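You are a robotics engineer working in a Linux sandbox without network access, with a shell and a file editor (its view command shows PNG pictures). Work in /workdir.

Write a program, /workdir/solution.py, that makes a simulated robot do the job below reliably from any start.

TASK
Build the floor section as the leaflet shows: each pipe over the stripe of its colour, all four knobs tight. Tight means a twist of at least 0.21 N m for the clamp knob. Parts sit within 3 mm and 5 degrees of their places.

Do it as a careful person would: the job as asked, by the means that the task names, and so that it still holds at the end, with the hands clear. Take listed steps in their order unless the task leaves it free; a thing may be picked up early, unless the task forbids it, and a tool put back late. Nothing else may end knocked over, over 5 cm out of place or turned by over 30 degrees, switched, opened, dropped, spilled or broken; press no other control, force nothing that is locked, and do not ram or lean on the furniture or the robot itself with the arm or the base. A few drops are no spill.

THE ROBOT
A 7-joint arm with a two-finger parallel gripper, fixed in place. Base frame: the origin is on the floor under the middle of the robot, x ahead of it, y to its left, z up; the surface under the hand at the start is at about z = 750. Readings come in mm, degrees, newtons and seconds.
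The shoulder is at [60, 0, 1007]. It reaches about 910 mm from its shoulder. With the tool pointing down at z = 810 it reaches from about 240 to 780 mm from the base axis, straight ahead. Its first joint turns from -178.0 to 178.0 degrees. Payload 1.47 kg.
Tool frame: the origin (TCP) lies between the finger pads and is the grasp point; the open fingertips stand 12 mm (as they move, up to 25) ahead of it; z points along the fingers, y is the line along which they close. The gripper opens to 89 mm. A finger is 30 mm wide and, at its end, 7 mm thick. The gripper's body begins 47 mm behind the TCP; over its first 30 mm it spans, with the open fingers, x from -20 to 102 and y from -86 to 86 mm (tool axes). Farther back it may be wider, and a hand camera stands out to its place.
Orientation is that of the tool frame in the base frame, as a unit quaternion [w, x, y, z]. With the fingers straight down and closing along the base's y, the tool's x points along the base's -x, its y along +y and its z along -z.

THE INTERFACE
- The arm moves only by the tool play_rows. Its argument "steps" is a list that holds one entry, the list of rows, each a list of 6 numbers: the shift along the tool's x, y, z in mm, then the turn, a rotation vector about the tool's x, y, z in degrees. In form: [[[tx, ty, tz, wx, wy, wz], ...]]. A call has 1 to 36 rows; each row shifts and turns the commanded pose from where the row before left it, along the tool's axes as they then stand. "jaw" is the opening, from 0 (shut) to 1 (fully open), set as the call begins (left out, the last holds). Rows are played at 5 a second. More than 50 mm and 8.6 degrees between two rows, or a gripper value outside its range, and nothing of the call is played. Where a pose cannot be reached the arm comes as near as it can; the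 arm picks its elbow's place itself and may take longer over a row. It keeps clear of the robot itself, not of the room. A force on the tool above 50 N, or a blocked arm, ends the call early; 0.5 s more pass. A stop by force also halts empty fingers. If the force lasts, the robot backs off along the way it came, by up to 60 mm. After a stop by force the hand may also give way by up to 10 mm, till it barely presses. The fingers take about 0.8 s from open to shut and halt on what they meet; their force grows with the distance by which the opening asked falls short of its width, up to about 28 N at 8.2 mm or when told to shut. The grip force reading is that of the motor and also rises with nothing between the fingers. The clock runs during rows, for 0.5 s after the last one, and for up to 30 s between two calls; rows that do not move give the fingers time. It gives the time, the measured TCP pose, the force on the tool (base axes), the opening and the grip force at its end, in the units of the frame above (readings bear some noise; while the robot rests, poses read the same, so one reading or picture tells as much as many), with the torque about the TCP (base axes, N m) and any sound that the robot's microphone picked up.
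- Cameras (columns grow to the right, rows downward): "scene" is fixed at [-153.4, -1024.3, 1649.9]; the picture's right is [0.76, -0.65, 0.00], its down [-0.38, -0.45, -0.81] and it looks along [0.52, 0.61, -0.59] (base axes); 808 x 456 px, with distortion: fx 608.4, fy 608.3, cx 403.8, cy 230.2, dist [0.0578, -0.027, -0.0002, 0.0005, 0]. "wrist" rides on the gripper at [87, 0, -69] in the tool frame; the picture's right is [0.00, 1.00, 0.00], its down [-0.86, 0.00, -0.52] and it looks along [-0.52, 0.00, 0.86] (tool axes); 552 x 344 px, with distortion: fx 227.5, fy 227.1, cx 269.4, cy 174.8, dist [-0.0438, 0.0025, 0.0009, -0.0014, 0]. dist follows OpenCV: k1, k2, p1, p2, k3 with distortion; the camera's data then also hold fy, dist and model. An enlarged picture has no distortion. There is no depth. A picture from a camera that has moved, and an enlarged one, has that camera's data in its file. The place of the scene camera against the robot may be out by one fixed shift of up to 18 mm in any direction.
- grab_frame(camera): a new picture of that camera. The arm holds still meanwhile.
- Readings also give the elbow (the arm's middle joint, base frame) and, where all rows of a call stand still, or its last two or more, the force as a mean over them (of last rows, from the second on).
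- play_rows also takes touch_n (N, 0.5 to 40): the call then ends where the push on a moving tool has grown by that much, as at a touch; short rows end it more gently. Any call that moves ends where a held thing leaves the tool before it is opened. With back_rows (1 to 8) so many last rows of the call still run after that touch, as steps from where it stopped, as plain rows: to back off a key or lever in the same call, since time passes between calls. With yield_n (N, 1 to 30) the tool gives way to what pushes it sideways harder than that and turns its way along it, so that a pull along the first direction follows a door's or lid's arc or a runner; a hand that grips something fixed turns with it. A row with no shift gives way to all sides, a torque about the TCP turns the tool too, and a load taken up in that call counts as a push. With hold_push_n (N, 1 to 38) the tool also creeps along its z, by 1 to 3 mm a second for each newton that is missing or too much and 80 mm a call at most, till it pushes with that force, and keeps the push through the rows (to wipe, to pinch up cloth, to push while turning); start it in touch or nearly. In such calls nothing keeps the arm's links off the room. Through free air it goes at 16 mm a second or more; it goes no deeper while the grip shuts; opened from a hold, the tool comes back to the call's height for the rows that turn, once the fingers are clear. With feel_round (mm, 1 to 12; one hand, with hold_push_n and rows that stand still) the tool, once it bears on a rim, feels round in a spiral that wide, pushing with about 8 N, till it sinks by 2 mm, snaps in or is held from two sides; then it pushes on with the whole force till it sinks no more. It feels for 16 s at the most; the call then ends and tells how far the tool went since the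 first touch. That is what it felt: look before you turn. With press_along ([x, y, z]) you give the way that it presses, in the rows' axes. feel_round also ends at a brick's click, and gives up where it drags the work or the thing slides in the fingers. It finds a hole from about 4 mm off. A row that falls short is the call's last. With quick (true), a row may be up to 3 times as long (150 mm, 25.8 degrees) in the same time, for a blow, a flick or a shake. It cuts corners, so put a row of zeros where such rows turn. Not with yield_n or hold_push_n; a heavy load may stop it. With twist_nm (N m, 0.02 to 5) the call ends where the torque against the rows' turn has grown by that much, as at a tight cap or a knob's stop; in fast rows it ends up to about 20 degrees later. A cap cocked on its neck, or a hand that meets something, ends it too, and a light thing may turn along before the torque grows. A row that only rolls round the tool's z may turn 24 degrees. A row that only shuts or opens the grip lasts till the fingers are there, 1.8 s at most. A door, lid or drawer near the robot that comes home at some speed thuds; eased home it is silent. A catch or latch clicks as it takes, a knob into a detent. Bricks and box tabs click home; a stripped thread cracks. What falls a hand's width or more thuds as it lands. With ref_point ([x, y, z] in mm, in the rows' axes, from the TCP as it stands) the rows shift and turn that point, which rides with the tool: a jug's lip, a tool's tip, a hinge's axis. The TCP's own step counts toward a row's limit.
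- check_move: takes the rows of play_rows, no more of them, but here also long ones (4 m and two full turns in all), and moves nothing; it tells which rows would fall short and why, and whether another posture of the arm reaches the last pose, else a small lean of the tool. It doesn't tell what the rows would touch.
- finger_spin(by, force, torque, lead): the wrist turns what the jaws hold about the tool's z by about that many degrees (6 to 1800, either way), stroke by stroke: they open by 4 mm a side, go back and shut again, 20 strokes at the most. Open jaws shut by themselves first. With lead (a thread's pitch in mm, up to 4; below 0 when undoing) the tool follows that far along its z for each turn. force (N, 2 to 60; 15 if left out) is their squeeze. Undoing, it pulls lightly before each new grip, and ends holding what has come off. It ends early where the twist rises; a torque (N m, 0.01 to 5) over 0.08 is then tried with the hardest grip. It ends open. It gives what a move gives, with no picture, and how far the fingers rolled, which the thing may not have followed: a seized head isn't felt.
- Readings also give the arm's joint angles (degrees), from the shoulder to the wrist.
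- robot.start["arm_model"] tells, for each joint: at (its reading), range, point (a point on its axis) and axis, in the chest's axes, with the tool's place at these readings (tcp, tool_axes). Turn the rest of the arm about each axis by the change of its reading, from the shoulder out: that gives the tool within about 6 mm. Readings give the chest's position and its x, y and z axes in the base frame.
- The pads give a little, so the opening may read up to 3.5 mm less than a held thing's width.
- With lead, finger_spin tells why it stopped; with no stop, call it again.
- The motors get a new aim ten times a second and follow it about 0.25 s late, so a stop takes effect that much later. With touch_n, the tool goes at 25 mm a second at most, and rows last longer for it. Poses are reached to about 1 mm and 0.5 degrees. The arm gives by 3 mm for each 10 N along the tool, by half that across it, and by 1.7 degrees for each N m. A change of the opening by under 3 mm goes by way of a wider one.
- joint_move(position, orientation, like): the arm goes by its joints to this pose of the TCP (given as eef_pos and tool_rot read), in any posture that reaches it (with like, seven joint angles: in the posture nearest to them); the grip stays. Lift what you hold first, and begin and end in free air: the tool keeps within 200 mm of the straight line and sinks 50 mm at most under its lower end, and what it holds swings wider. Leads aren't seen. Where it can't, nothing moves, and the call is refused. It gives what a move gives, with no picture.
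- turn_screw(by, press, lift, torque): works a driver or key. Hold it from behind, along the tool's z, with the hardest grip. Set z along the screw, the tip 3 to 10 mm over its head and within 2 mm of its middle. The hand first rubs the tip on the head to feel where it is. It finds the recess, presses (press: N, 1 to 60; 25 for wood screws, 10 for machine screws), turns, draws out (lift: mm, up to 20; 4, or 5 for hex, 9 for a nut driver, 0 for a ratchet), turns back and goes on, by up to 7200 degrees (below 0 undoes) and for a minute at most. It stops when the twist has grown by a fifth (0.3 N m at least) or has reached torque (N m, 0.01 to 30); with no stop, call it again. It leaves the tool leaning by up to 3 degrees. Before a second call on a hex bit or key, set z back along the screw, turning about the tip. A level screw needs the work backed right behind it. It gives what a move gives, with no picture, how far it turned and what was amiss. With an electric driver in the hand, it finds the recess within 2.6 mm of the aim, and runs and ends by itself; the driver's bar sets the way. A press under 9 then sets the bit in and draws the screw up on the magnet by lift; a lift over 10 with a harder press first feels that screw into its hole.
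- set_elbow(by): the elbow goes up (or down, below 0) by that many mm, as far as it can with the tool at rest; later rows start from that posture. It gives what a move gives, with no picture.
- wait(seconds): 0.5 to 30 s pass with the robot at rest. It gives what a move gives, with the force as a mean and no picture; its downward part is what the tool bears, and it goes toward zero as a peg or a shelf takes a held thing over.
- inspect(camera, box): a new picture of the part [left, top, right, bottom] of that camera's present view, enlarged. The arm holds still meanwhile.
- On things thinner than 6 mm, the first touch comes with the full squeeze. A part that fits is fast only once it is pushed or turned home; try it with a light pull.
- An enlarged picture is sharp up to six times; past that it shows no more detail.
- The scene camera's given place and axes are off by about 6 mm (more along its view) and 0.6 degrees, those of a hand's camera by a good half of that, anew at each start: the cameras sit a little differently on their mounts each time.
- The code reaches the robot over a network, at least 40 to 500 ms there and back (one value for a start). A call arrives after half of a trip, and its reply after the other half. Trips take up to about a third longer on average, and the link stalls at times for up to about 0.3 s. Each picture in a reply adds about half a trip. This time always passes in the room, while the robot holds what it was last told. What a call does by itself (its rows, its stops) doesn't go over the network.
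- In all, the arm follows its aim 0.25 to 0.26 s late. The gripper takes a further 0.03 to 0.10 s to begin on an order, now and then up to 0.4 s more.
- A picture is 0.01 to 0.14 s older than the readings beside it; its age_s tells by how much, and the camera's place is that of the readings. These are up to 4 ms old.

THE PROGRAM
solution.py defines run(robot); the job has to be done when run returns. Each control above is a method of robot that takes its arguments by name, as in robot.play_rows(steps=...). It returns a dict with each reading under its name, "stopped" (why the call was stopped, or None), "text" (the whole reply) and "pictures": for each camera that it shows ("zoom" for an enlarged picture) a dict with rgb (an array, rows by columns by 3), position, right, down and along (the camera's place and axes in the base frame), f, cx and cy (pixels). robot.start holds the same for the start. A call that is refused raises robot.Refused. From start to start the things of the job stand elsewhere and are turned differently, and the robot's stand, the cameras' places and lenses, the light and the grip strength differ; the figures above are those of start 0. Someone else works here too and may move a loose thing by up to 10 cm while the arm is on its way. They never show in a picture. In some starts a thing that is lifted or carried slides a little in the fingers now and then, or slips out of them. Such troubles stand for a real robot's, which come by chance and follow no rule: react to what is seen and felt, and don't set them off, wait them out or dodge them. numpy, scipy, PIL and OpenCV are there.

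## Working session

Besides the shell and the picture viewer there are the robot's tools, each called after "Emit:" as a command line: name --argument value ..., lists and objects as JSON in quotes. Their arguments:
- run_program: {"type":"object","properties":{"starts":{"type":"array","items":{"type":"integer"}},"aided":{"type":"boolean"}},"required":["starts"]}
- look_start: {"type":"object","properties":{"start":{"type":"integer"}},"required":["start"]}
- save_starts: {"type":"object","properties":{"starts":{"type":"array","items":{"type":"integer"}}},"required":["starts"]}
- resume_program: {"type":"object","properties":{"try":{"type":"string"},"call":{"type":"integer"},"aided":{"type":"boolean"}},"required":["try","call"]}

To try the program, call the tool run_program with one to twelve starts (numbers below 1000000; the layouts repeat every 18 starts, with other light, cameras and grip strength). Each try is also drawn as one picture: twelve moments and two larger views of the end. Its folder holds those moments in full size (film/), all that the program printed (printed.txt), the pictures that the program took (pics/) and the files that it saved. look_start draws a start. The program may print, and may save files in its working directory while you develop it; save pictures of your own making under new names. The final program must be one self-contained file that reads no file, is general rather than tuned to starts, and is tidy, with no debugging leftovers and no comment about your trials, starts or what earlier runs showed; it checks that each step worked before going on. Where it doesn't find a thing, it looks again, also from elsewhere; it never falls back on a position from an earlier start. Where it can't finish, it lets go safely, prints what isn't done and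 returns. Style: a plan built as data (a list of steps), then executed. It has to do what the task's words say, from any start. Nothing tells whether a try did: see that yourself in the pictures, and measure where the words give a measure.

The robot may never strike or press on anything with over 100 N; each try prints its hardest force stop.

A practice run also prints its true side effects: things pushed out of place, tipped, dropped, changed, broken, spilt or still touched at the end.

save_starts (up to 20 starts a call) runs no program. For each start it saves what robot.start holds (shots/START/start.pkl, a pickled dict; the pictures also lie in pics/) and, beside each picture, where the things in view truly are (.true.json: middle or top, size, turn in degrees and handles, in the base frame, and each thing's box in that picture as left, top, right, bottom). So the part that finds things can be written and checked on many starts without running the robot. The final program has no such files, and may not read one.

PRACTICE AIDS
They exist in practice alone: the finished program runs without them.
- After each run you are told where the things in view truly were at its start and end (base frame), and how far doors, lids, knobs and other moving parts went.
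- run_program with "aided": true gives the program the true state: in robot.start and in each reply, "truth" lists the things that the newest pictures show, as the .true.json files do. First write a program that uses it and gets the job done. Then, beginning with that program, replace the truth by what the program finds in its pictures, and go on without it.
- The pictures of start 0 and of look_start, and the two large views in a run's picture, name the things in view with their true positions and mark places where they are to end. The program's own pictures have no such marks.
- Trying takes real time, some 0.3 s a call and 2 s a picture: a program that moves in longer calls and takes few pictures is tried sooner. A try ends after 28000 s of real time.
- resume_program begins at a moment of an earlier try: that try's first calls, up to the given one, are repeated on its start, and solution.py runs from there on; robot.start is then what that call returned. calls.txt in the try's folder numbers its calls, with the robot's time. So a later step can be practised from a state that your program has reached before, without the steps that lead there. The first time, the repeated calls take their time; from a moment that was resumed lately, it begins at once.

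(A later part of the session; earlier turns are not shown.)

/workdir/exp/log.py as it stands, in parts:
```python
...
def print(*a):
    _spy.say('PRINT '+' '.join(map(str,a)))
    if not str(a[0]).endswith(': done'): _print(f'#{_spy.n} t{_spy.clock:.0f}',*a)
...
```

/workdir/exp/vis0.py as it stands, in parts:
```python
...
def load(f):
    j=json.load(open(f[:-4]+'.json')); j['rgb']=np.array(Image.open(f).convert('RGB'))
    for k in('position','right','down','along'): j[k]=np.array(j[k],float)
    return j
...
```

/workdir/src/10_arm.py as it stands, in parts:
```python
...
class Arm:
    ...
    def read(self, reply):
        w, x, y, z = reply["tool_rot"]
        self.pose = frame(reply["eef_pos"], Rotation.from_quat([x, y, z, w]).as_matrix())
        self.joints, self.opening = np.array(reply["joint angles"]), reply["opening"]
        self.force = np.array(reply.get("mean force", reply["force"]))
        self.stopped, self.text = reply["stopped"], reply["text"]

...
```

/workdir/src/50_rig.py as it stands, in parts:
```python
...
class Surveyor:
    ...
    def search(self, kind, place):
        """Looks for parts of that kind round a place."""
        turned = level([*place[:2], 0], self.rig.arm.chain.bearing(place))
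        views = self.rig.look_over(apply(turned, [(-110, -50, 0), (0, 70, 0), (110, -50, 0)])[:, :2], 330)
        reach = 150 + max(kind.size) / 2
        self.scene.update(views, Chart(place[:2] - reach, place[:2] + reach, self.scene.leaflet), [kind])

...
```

Emit:
run_program --starts '[2,3,4,5,6,7,8,9]' --aided true

```text
start 2: the program ran to its end; ended at 1616 s after 654 calls; force stops 0; side effects: none; picture: runs/017_start2/film.png
truly, at the start (base frame, mm): floor section base middle [444.0, 74.0, 808.0], turned -83.0 degrees; fluted dowel middle [217.0, 221.0, 770.0], turned -33.0 degrees; fluted dowel middle [361.0, 332.0, 770.0], turned -45.0 degrees; fluted dowel middle [342.0, 377.0, 770.0], turned 73.0 degrees; fluted dowel middle [248.0, 247.0, 770.0], turned 27.0 degrees; fluted dowel middle [501.0, 539.0, 770.0], turned -37.0 degrees; fluted dowel middle [348.0, 437.0, 770.0], turned 111.0 degrees; notched joist middle [460.0, 278.0, 781.0], turned -89.0 degrees; pipe guard middle [312.0, -421.0, 759.0], turned 144.0 degrees; notched joist middle [554.0, 348.0, 781.0], turned -90.0 degrees; pipe guard middle [464.0, -402.0, 759.0], turned 13.0 degrees; notched joist middle [479.0, 422.0, 781.0], turned -97.0 degrees; pipe guard middle [733.0, -341.0, 759.0], turned 58.0 degrees; red pipe middle [250.0, 55.0, 766.0], turned -90.0 degrees; blue pipe middle [296.0, 55.0, 766.0], turned -90.0 degrees; floor batten middle [396.0, -149.0, 759.0], turned 0.0 degrees
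truly, at the end (base frame, mm): floor section base middle [444.0, 73.0, 808.0], turned -83.0 degrees; notched joist middle [428.0, 198.0, 807.0], turned -83.0 degrees; pipe guard middle [444.0, 74.0, 832.0], turned -83.0 degrees; notched joist middle [444.0, 74.0, 807.0], turned -83.0 degrees; pipe guard middle [428.0, 198.0, 832.0], turned 97.0 degrees; notched joist middle [460.0, -51.0, 807.0], turned -83.0 degrees; pipe guard middle [458.0, -51.0, 832.0], turned 97.0 degrees; red pipe middle [427.0, 72.0, 830.0], turned -83.0 degrees; blue pipe middle [462.0, 76.0, 830.0], turned -83.0 degrees; floor batten middle [377.0, 65.0, 848.0], turned 97.0 degrees; floor batten middle [511.0, 83.0, 848.0], turned 97.0 degrees; clamp knob middle [504.0, 142.0, 867.0], turned 152.0 degrees; clamp knob middle [519.0, 23.0, 867.0], turned -177.0 degrees; clamp knob middle [369.0, 124.0, 867.0], turned 31.0 degrees; clamp knob middle [384.0, 5.0, 867.0], turned -179.0 degrees; pipe rest middle [273.0, 55.0, 757.0], turned -90.0 degrees
#419 t616 fit batten 2: the part sits 3.4 mm from its place
#552 t1261 fit knob 4: the fingers closed to 0 mm, not to 33
#563 t1274 fit knob 4: the part is not where it was seen before
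#654 t1616 The floor section is built.
calls 654 pics 145 clock 1615.5 cpu 84

start 3: the program ran to its end; ended at 780 s after 420 calls; force stops 0; side effects: floor guard on the floor; picture: runs/017_start3/film.png
truly, at the start (base frame, mm): floor section base middle [438.0, 15.0, 808.0], turned -92.0 degrees; fluted dowel middle [330.0, 264.0, 770.0], turned -110.0 degrees; fluted dowel middle [583.0, 216.0, 770.0], turned -6.0 degrees; fluted dowel middle [480.0, 467.0, 770.0], turned -130.0 degrees; fluted dowel middle [327.0, 198.0, 770.0], turned -124.0 degrees; fluted dowel middle [195.0, 81.0, 770.0], turned -130.0 degrees; fluted dowel middle [297.0, 331.0, 770.0], turned -53.0 degrees; notched joist middle [453.0, 229.0, 781.0], turned -82.0 degrees; pipe guard middle [319.0, -439.0, 759.0], turned -103.0 degrees; notched joist middle [609.0, 484.0, 781.0], turned -74.0 degrees; pipe guard middle [438.0, -398.0, 759.0], turned -91.0 degrees; notched joist middle [501.0, 387.0, 781.0], turned -82.0 degrees; pipe guard middle [613.0, -382.0, 759.0], turned 22.0 degrees; red pipe middle [244.0, 9.0, 766.0], turned -93.0 degrees; blue pipe middle [290.0, 6.0, 766.0], turned -93.0 degrees; floor batten middle [370.0, -202.0, 759.0], turned 0.0 degrees
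truly, at the end (base frame, mm): floor section base middle [438.0, 15.0, 808.0], turned -92.0 degrees; fluted dowel middle [494.0, -111.0, 778.0], turned 112.0 degrees; fluted dowel middle [382.0, 142.0, 778.0], turned 7.0 degrees; fluted dowel middle [378.0, 17.0, 778.0], turned -87.0 degrees; fluted dowel middle [501.0, 138.0, 778.0], turned -110.0 degrees; fluted dowel middle [195.0, 81.0, 770.0], turned -130.0 degrees; fluted dowel middle [498.0, 14.0, 778.0], turned -56.0 degrees; notched joist middle [453.0, 229.0, 781.0], turned -82.0 degrees; pipe guard middle [319.0, -439.0, 759.0], turned -103.0 degrees; notched joist middle [609.0, 484.0, 781.0], turned -74.0 degrees; pipe guard middle [438.0, -398.0, 759.0], turned -91.0 degrees; notched joist middle [501.0, 387.0, 781.0], turned -82.0 degrees; red pipe middle [244.0, 9.0, 766.0], turned -93.0 degrees; blue pipe middle [290.0, 6.0, 766.0], turned -93.0 degrees; floor batten middle [370.0, -202.0, 759.0], turned 0.0 degrees; floor batten middle [399.0, -282.0, 759.0], turned 0.0 degrees
#204 t392 fit dowel 6: the part is not where it was seen before
#235 t450 fit dowel 6: no such part is to be seen
#268 t508 fit dowel 6: no such part is to be seen
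#299 t562 fit dowel 6: no such part is to be seen
#328 t612 fit dowel 6: no such part is to be seen
#358 t667 fit dowel 6: no such part is to be seen
#389 t723 fit dowel 6: no such part is to be seen
#419 t774 fit dowel 6: no such part is to be seen
#420 t780 Not done: fit dowel 6, fit joist 1, fit joist 2, fit joist 3, fit red pipe 1, fit blue pipe 1, fit guard 1, fit guard 2, fit guard 3, fit batten 1, fit batten 2, fit knob 1, fit knob 2, fit knob 3, fit knob 4, tighten knob 1, tighten knob 2, tighten knob 3, tighten knob 4
calls 420 pics 165 clock 780.3 cpu 91

start 4: the program ran to its end; ended at 492 s after 306 calls; force stops 0; side effects: none; picture: runs/017_start4/film.png
truly, at the start (base frame, mm): floor section base middle [427.0, 64.0, 808.0], turned -90.0 degrees; fluted dowel middle [218.0, 304.0, 770.0], turned -35.0 degrees; fluted dowel middle [237.0, 521.0, 770.0], turned -123.0 degrees; fluted dowel middle [213.0, 352.0, 770.0], turned -49.0 degrees; fluted dowel middle [285.0, 483.0, 770.0], turned -7.0 degrees; fluted dowel middle [222.0, 558.0, 770.0], turned -79.0 degrees; fluted dowel middle [556.0, 185.0, 770.0], turned 16.0 degrees; notched joist middle [465.0, 287.0, 781.0], turned -89.0 degrees; pipe guard middle [290.0, -358.0, 759.0], turned -163.0 degrees; notched joist middle [486.0, 349.0, 781.0], turned -86.0 degrees; pipe guard middle [383.0, -415.0, 759.0], turned 170.0 degrees; notched joist middle [510.0, 488.0, 781.0], turned 76.0 degrees; pipe guard middle [637.0, -359.0, 759.0], turned 57.0 degrees; red pipe middle [205.0, -45.0, 758.0], turned -92.0 degrees; blue pipe middle [296.0, 55.0, 766.0], turned -90.0 degrees; floor batten middle [413.0, -165.0, 759.0], turned 1.0 degrees
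truly, at the end (base frame, mm): floor section base middle [427.0, 64.0, 808.0], turned -90.0 degrees; notched joist middle [427.0, 189.0, 807.0], turned -89.0 degrees; pipe guard middle [290.0, -358.0, 759.0], turned -163.0 degrees; notched joist middle [428.0, 64.0, 807.0], turned -90.0 degrees; pipe guard middle [383.0, -415.0, 759.0], turned 170.0 degrees; notched joist middle [429.0, -61.0, 807.0], turned 90.0 degrees; pipe guard middle [637.0, -359.0, 759.0], turned 57.0 degrees; red pipe middle [410.0, 65.0, 830.0], turned 91.0 degrees; blue pipe middle [324.0, 61.0, 758.0], turned -90.0 degrees; floor batten middle [413.0, -165.0, 759.0], turned 1.0 degrees; floor batten middle [481.0, -243.0, 759.0], turned -3.0 degrees; clamp knob middle [310.0, 545.0, 760.0], turned 101.0 degrees; clamp knob middle [321.0, 294.0, 760.0], turned 32.0 degrees; clamp knob middle [328.0, 383.0, 760.0], turned -82.0 degrees; clamp knob middle [349.0, 481.0, 760.0], turned -43.0 degrees; pipe rest middle [273.0, 55.0, 757.0], turned -90.0 degrees
#126 t208 fit dowel 4: the dowel has slid in the fingers
#297 t456 fit blue pipe 1: stopped in row 7: the held thing left the tool; the commanded pose is now the measured one
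#305 t466 fit blue pipe 1: the hand can't get at the part
#305 t466 fit blue pipe 1: the hand can't get at the part
#305 t466 fit blue pipe 1: the hand can't get at the part
#305 t466 fit blue pipe 1: the hand can't get at the part
#305 t466 fit blue pipe 1: the hand can't get at the part
#305 t466 fit blue pipe 1: the hand can't get at the part
#305 t466 fit blue pipe 1: the hand can't get at the part
#306 t492 Not done: fit blue pipe 1, fit guard 1, fit guard 2, fit guard 3, fit batten 1, fit batten 2, fit knob 1, fit knob 2, fit knob 3, fit knob 4, tighten knob 1, tighten knob 2, tighten knob 3, tighten knob 4
calls 306 pics 82 clock 492.5 cpu 87

start 5: the program ran to its end; ended at 525 s after 298 calls; force stops 0; side effects: none; picture: runs/017_start5/film.png
truly, at the start (base frame, mm): floor section base middle [547.0, 16.0, 808.0], turned 84.0 degrees; fluted dowel middle [441.0, 403.0, 770.0], turned 50.0 degrees; fluted dowel middle [360.0, 467.0, 770.0], turned 119.0 degrees; fluted dowel middle [399.0, 448.0, 770.0], turned -105.0 degrees; fluted dowel middle [436.0, 375.0, 770.0], turned -16.0 degrees; fluted dowel middle [421.0, 342.0, 770.0], turned -25.0 degrees; fluted dowel middle [371.0, 545.0, 770.0], turned 75.0 degrees; notched joist middle [577.0, 221.0, 781.0], turned -92.0 degrees; pipe guard middle [656.0, -397.0, 759.0], turned -63.0 degrees; notched joist middle [618.0, 311.0, 781.0], turned 97.0 degrees; pipe guard middle [519.0, -359.0, 759.0], turned -30.0 degrees; notched joist middle [565.0, 393.0, 781.0], turned -89.0 degrees; pipe guard middle [731.0, -266.0, 759.0], turned -35.0 degrees; red pipe middle [341.0, 8.0, 766.0], turned -84.0 degrees; blue pipe middle [387.0, 12.0, 766.0], turned -84.0 degrees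; floor batten middle [488.0, -233.0, 759.0], turned 5.0 degrees
truly, at the end (base frame, mm): floor section base middle [547.0, 16.0, 808.0], turned 84.0 degrees; fluted dowel middle [597.0, 130.0, 781.0], turned 2.0 degrees; fluted dowel middle [360.0, 467.0, 770.0], turned 119.0 degrees; fluted dowel middle [416.0, 441.0, 770.0], turned -102.0 degrees; fluted dowel middle [593.0, -115.0, 778.0], turned -83.0 degrees; fluted dowel middle [474.0, -101.0, 778.0], turned -106.0 degrees; fluted dowel middle [371.0, 545.0, 770.0], turned 75.0 degrees; notched joist middle [577.0, 221.0, 781.0], turned -92.0 degrees; pipe guard middle [656.0, -397.0, 759.0], turned -63.0 degrees; notched joist middle [618.0, 311.0, 781.0], turned 97.0 degrees; pipe guard middle [519.0, -359.0, 759.0], turned -30.0 degrees; notched joist middle [565.0, 393.0, 781.0], turned -89.0 degrees; pipe guard middle [731.0, -266.0, 759.0], turned -35.0 degrees; red pipe middle [341.0, 8.0, 766.0], turned -84.0 degrees; blue pipe middle [387.0, 12.0, 766.0], turned -84.0 degrees; floor batten middle [488.0, -233.0, 759.0], turned 5.0 degrees
#100 t198 fit dowel 2: the part is not to be seen in its place
#119 t228 fit dowel 2: the dowel has slid in the fingers
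#143 t270 fit dowel 2: the dowel has slid in the fingers
#145 t275 while getting clear: stopped in row 11: the held thing left the tool; the commanded pose is now the measured one
#164 t304 fit dowel 2: the dowel has slid in the fingers
#200 t360 fit dowel 2: it does not go in
#217 t394 fit dowel 2: the dowel has slid in the fingers
#253 t450 fit dowel 2: it does not go in
#290 t508 fit dowel 2: it does not go in
#298 t525 Not done: fit dowel 2, fit dowel 3, fit dowel 4, fit dowel 5, fit dowel 6, fit joist 1, fit joist 2, fit joist 3, fit red pipe 1, fit blue pipe 1, fit guard 1, fit guard 2, fit guard 3, fit batten 1, fit batten 2, fit knob 1, fit knob 2, fit knob 3, fit knob 4, tighten knob 1, tighten knob 2, tighten knob 3, tighten knob 4
calls 298 pics 85 clock 524.7 cpu 66

start 6: the program ran to its end; ended at 546 s after 278 calls; force stops 0; side effects: none; picture: runs/017_start6/film.png
truly, at the start (base frame, mm): floor section base middle [473.0, 42.0, 808.0], turned -89.0 degrees; fluted dowel middle [246.0, 440.0, 770.0], turned 158.0 degrees; fluted dowel middle [514.0, 434.0, 770.0], turned -128.0 degrees; fluted dowel middle [352.0, 439.0, 770.0], turned 118.0 degrees; fluted dowel middle [319.0, 194.0, 770.0], turned 60.0 degrees; fluted dowel middle [216.0, 103.0, 770.0], turned 118.0 degrees; fluted dowel middle [308.0, 306.0, 770.0], turned 123.0 degrees; notched joist middle [465.0, 237.0, 781.0], turned -89.0 degrees; pipe guard middle [269.0, -398.0, 759.0], turned -72.0 degrees; notched joist middle [463.0, 318.0, 781.0], turned -80.0 degrees; pipe guard middle [400.0, -445.0, 759.0], turned -170.0 degrees; notched joist middle [318.0, 511.0, 781.0], turned -85.0 degrees; pipe guard middle [618.0, -430.0, 759.0], turned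 119.0 degrees; red pipe middle [268.0, -6.0, 766.0], turned -92.0 degrees; blue pipe middle [314.0, -7.0, 766.0], turned -92.0 degrees; floor batten middle [393.0, -217.0, 759.0], turned 0.0 degrees
truly, at the end (base frame, mm): floor section base middle [473.0, 42.0, 808.0], turned -89.0 degrees; fluted dowel middle [453.0, 91.0, 796.0], turned 100.0 degrees; fluted dowel middle [413.0, 41.0, 778.0], turned -112.0 degrees; fluted dowel middle [535.0, -82.0, 778.0], turned 14.0 degrees; fluted dowel middle [532.0, 168.0, 778.0], turned 76.0 degrees; fluted dowel middle [412.0, 166.0, 778.0], turned 119.0 degrees; fluted dowel middle [533.0, 43.0, 778.0], turned 139.0 degrees; notched joist middle [465.0, 237.0, 781.0], turned -89.0 degrees; pipe guard middle [269.0, -398.0, 759.0], turned -72.0 degrees; notched joist middle [463.0, 318.0, 781.0], turned -80.0 degrees; pipe guard middle [400.0, -445.0, 759.0], turned -170.0 degrees; notched joist middle [318.0, 511.0, 781.0], turned -85.0 degrees; pipe guard middle [618.0, -430.0, 759.0], turned 119.0 degrees; red pipe middle [268.0, -6.0, 766.0], turned -92.0 degrees; blue pipe middle [314.0, -7.0, 766.0], turned -92.0 degrees; floor batten middle [393.0, -217.0, 759.0], turned 0.0 degrees
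#169 t347 fit dowel 6: stopped in row 17: the held thing left the tool; the commanded pose is now the measured one
#215 t426 fit dowel 6: the part is not where it was seen before
#246 t481 fit dowel 6: no such part is to be seen
#277 t536 fit dowel 6: the hand can't get at the part
#277 t536 fit dowel 6: the hand can't get at the part
#277 t536 fit dowel 6: the hand can't get at the part
#277 t536 fit dowel 6: the hand can't get at the part
#277 t536 fit dowel 6: the hand can't get at the part
#278 t546 Not done: fit dowel 6, fit joist 1, fit joist 2, fit joist 3, fit red pipe 1, fit blue pipe 1, fit guard 1, fit guard 2, fit guard 3, fit batten 1, fit batten 2, fit knob 1, fit knob 2, fit knob 3, fit knob 4, tighten knob 1, tighten knob 2, tighten knob 3, tighten knob 4
calls 278 pics 99 clock 545.6 cpu 74

start 7: the program ran to its end; ended at 720 s after 411 calls; force stops 0; side effects: none; picture: runs/017_start7/film.png
truly, at the start (base frame, mm): floor section base middle [434.0, -11.0, 808.0], turned -91.0 degrees; fluted dowel middle [363.0, 165.0, 770.0], turned 68.0 degrees; fluted dowel middle [336.0, 378.0, 770.0], turned -79.0 degrees; fluted dowel middle [318.0, 265.0, 770.0], turned -16.0 degrees; fluted dowel middle [464.0, 364.0, 770.0], turned 15.0 degrees; fluted dowel middle [365.0, 372.0, 770.0], turned 137.0 degrees; fluted dowel middle [301.0, 194.0, 770.0], turned -23.0 degrees; notched joist middle [498.0, 251.0, 781.0], turned -88.0 degrees; pipe guard middle [723.0, -272.0, 759.0], turned 64.0 degrees; notched joist middle [465.0, 315.0, 781.0], turned -91.0 degrees; pipe guard middle [323.0, -475.0, 759.0], turned -28.0 degrees; notched joist middle [616.0, 458.0, 781.0], turned 54.0 degrees; pipe guard middle [547.0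, -378.0, 759.0], turned -139.0 degrees; red pipe middle [252.0, 4.0, 766.0], turned -92.0 degrees; blue pipe middle [298.0, 2.0, 766.0], turned -92.0 degrees; floor batten middle [415.0, -203.0, 759.0], turned 0.0 degrees
truly, at the end (base frame, mm): floor section base middle [434.0, -11.0, 808.0], turned -91.0 degrees; notched joist middle [435.0, 115.0, 807.0], turned -90.0 degrees; pipe guard middle [723.0, -272.0, 759.0], turned 64.0 degrees; notched joist middle [433.0, -10.0, 807.0], turned -91.0 degrees; pipe guard middle [436.0, -11.0, 832.0], turned 89.0 degrees; notched joist middle [432.0, -136.0, 807.0], turned 89.0 degrees; pipe guard middle [436.0, 116.0, 832.0], turned -90.0 degrees; red pipe middle [416.0, -10.0, 830.0], turned 89.0 degrees; blue pipe middle [451.0, -10.0, 830.0], turned 89.0 degrees; floor batten middle [422.0, 340.0, 759.0], turned 45.0 degrees; floor batten middle [364.0, -278.0, 759.0], turned 3.0 degrees; clamp knob middle [400.0, 437.0, 760.0], turned 171.0 degrees; leaflet middle [707.0, 15.0, 883.0], turned -90.0 degrees; leaflet middle [923.0, 15.0, 883.0], turned 90.0 degrees
#148 t269 fit dowel 5: the dowel has slid in the fingers
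#310 t553 fit blue pipe 1: the hand touched something 4 mm above the grip
#382 t681 fit guard 3: there is no clear way for the hand
#386 t686 fit guard 3: there is no clear way for the hand
#390 t692 fit guard 3: there is no clear way for the hand
#394 t697 fit guard 3: there is no clear way for the hand
#398 t703 fit guard 3: there is no clear way for the hand
#402 t708 fit guard 3: there is no clear way for the hand
#406 t713 fit guard 3: there is no clear way for the hand
#410 t718 fit guard 3: there is no clear way for the hand
#411 t720 Not done: fit guard 3, fit batten 1, fit batten 2, fit knob 1, fit knob 2, fit knob 3, fit knob 4, tighten knob 1, tighten knob 2, tighten knob 3, tighten knob 4
calls 411 pics 112 clock 719.7 cpu 75

start 8: the program ran to its end; ended at 955 s after 556 calls; force stops 0; side effects: none; picture: runs/017_start8/film.png
truly, at the start (base frame, mm): floor section base middle [531.0, -93.0, 808.0], turned -85.0 degrees; fluted dowel middle [274.0, 279.0, 770.0], turned -121.0 degrees; fluted dowel middle [307.0, 107.0, 770.0], turned -11.0 degrees; fluted dowel middle [602.0, 147.0, 770.0], turned 17.0 degrees; fluted dowel middle [426.0, 292.0, 770.0], turned -66.0 degrees; fluted dowel middle [438.0, 428.0, 770.0], turned -160.0 degrees; fluted dowel middle [559.0, 413.0, 770.0], turned 151.0 degrees; notched joist middle [461.0, 132.0, 781.0], turned -95.0 degrees; pipe guard middle [424.0, -608.0, 759.0], turned 41.0 degrees; notched joist middle [548.0, 205.0, 781.0], turned -97.0 degrees; pipe guard middle [537.0, -530.0, 759.0], turned -161.0 degrees; notched joist middle [651.0, 338.0, 781.0], turned 77.0 degrees; pipe guard middle [685.0, -395.0, 759.0], turned 60.0 degrees; red pipe middle [296.0, -78.0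, 766.0], turned -99.0 degrees; blue pipe middle [342.0, -85.0, 766.0], turned -99.0 degrees; floor batten middle [439.0, -314.0, 759.0], turned -1.0 degrees
truly, at the end (base frame, mm): floor section base middle [531.0, -93.0, 808.0], turned -85.0 degrees; fluted dowel middle [482.0, -222.0, 778.0], turned 49.0 degrees; fluted dowel middle [601.0, -213.0, 778.0], turned 123.0 degrees; notched joist middle [461.0, 160.0, 769.0], turned -95.0 degrees; pipe guard middle [424.0, -608.0, 759.0], turned 41.0 degrees; notched joist middle [522.0, 32.0, 807.0], turned -86.0 degrees; pipe guard middle [537.0, -530.0, 759.0], turned -161.0 degrees; notched joist middle [532.0, -93.0, 807.0], turned 95.0 degrees; pipe guard middle [685.0, -395.0, 759.0], turned 60.0 degrees; red pipe middle [296.0, -78.0, 766.0], turned -99.0 degrees; blue pipe middle [342.0, -85.0, 766.0], turned -99.0 degrees; floor batten middle [439.0, -314.0, 759.0], turned -1.0 degrees; floor batten middle [410.0, -420.0, 759.0], turned 2.0 degrees; clamp knob middle [369.0, 420.0, 760.0], turned 162.0 degrees; clamp knob middle [482.0, 309.0, 760.0], turned -167.0 degrees; clamp knob middle [371.0, 231.0, 760.0], turned -173.0 degrees
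#56 t135 fit dowel 1: stopped in row 13: the held thing left the tool; the commanded pose is now the measured one
#228 t430 fit joist 1: stopped in row 7: the held thing left the tool; the commanded pose is now the measured one
#334 t592 fit joist 3: no such part is to be seen
#366 t642 fit joist 3: no such part is to be seen
#397 t694 fit joist 3: no such part is to be seen
#429 t744 fit joist 3: no such part is to be seen
#460 t797 fit joist 3: no such part is to be seen
#492 t847 fit joist 3: no such part is to be seen
#523 t899 fit joist 3: no such part is to be seen
#555 t949 fit joist 3: no such part is to be seen
#556 t955 Not done: fit joist 3, fit red pipe 1, fit blue pipe 1, fit guard 1, fit guard 2, fit guard 3, fit batten 1, fit batten 2, fit knob 1, fit knob 2, fit knob 3, fit knob 4, tighten knob 1, tighten knob 2, tighten knob 3, tighten knob 4
calls 556 pics 201 clock 955.2 cpu 109

start 9: the program ran to its end; ended at 1609 s after 608 calls; force stops 0; side effects: none; picture: runs/017_start9/film.png
truly, at the start (base frame, mm): floor section base middle [467.0, 146.0, 808.0], turned -88.0 degrees; fluted dowel middle [418.0, 423.0, 770.0], turned -169.0 degrees; fluted dowel middle [551.0, 673.0, 770.0], turned -48.0 degrees; fluted dowel middle [328.0, 572.0, 770.0], turned 153.0 degrees; fluted dowel middle [209.0, 440.0, 770.0], turned 78.0 degrees; fluted dowel middle [614.0, 527.0, 770.0], turned -34.0 degrees; fluted dowel middle [301.0, 610.0, 770.0], turned 21.0 degrees; notched joist middle [551.0, 397.0, 781.0], turned -94.0 degrees; pipe guard middle [310.0, -285.0, 759.0], turned 89.0 degrees; notched joist middle [520.0, 479.0, 781.0], turned -94.0 degrees; pipe guard middle [465.0, -279.0, 759.0], turned 9.0 degrees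; notched joist middle [465.0, 543.0, 781.0], turned -90.0 degrees; pipe guard middle [611.0, -325.0, 759.0], turned 114.0 degrees; red pipe middle [275.0, 167.0, 766.0], turned -91.0 degrees; blue pipe middle [321.0, 166.0, 766.0], turned -91.0 degrees; floor batten middle [403.0, -49.0, 759.0], turned 0.0 degrees
truly, at the end (base frame, mm): floor section base middle [468.0, 146.0, 808.0], turned -88.0 degrees; notched joist middle [464.0, 270.0, 807.0], turned -89.0 degrees; pipe guard middle [468.0, 146.0, 832.0], turned 91.0 degrees; notched joist middle [468.0, 146.0, 807.0], turned -89.0 degrees; pipe guard middle [466.0, 271.0, 832.0], turned 91.0 degrees; notched joist middle [471.0, 21.0, 807.0], turned -89.0 degrees; pipe guard middle [473.0, 21.0, 832.0], turned 92.0 degrees; red pipe middle [450.0, 148.0, 830.0], turned -88.0 degrees; blue pipe middle [486.0, 149.0, 830.0], turned -88.0 degrees; floor batten middle [400.0, 144.0, 848.0], turned 91.0 degrees; floor batten middle [535.0, 148.0, 848.0], turned -88.0 degrees; clamp knob middle [534.0, 207.0, 867.0], turned 161.0 degrees; clamp knob middle [398.0, 204.0, 867.0], turned -86.0 degrees; clamp knob middle [537.0, 87.0, 867.0], turned 153.0 degrees; clamp knob middle [401.0, 84.0, 867.0], turned -156.0 degrees; pipe rest middle [298.0, 166.0, 757.0], turned -91.0 degrees
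#212 t335 fit joist 2: the part is not where it was seen before
#608 t1609 The floor section is built.
calls 608 pics 150 clock 1608.7 cpu 146
```

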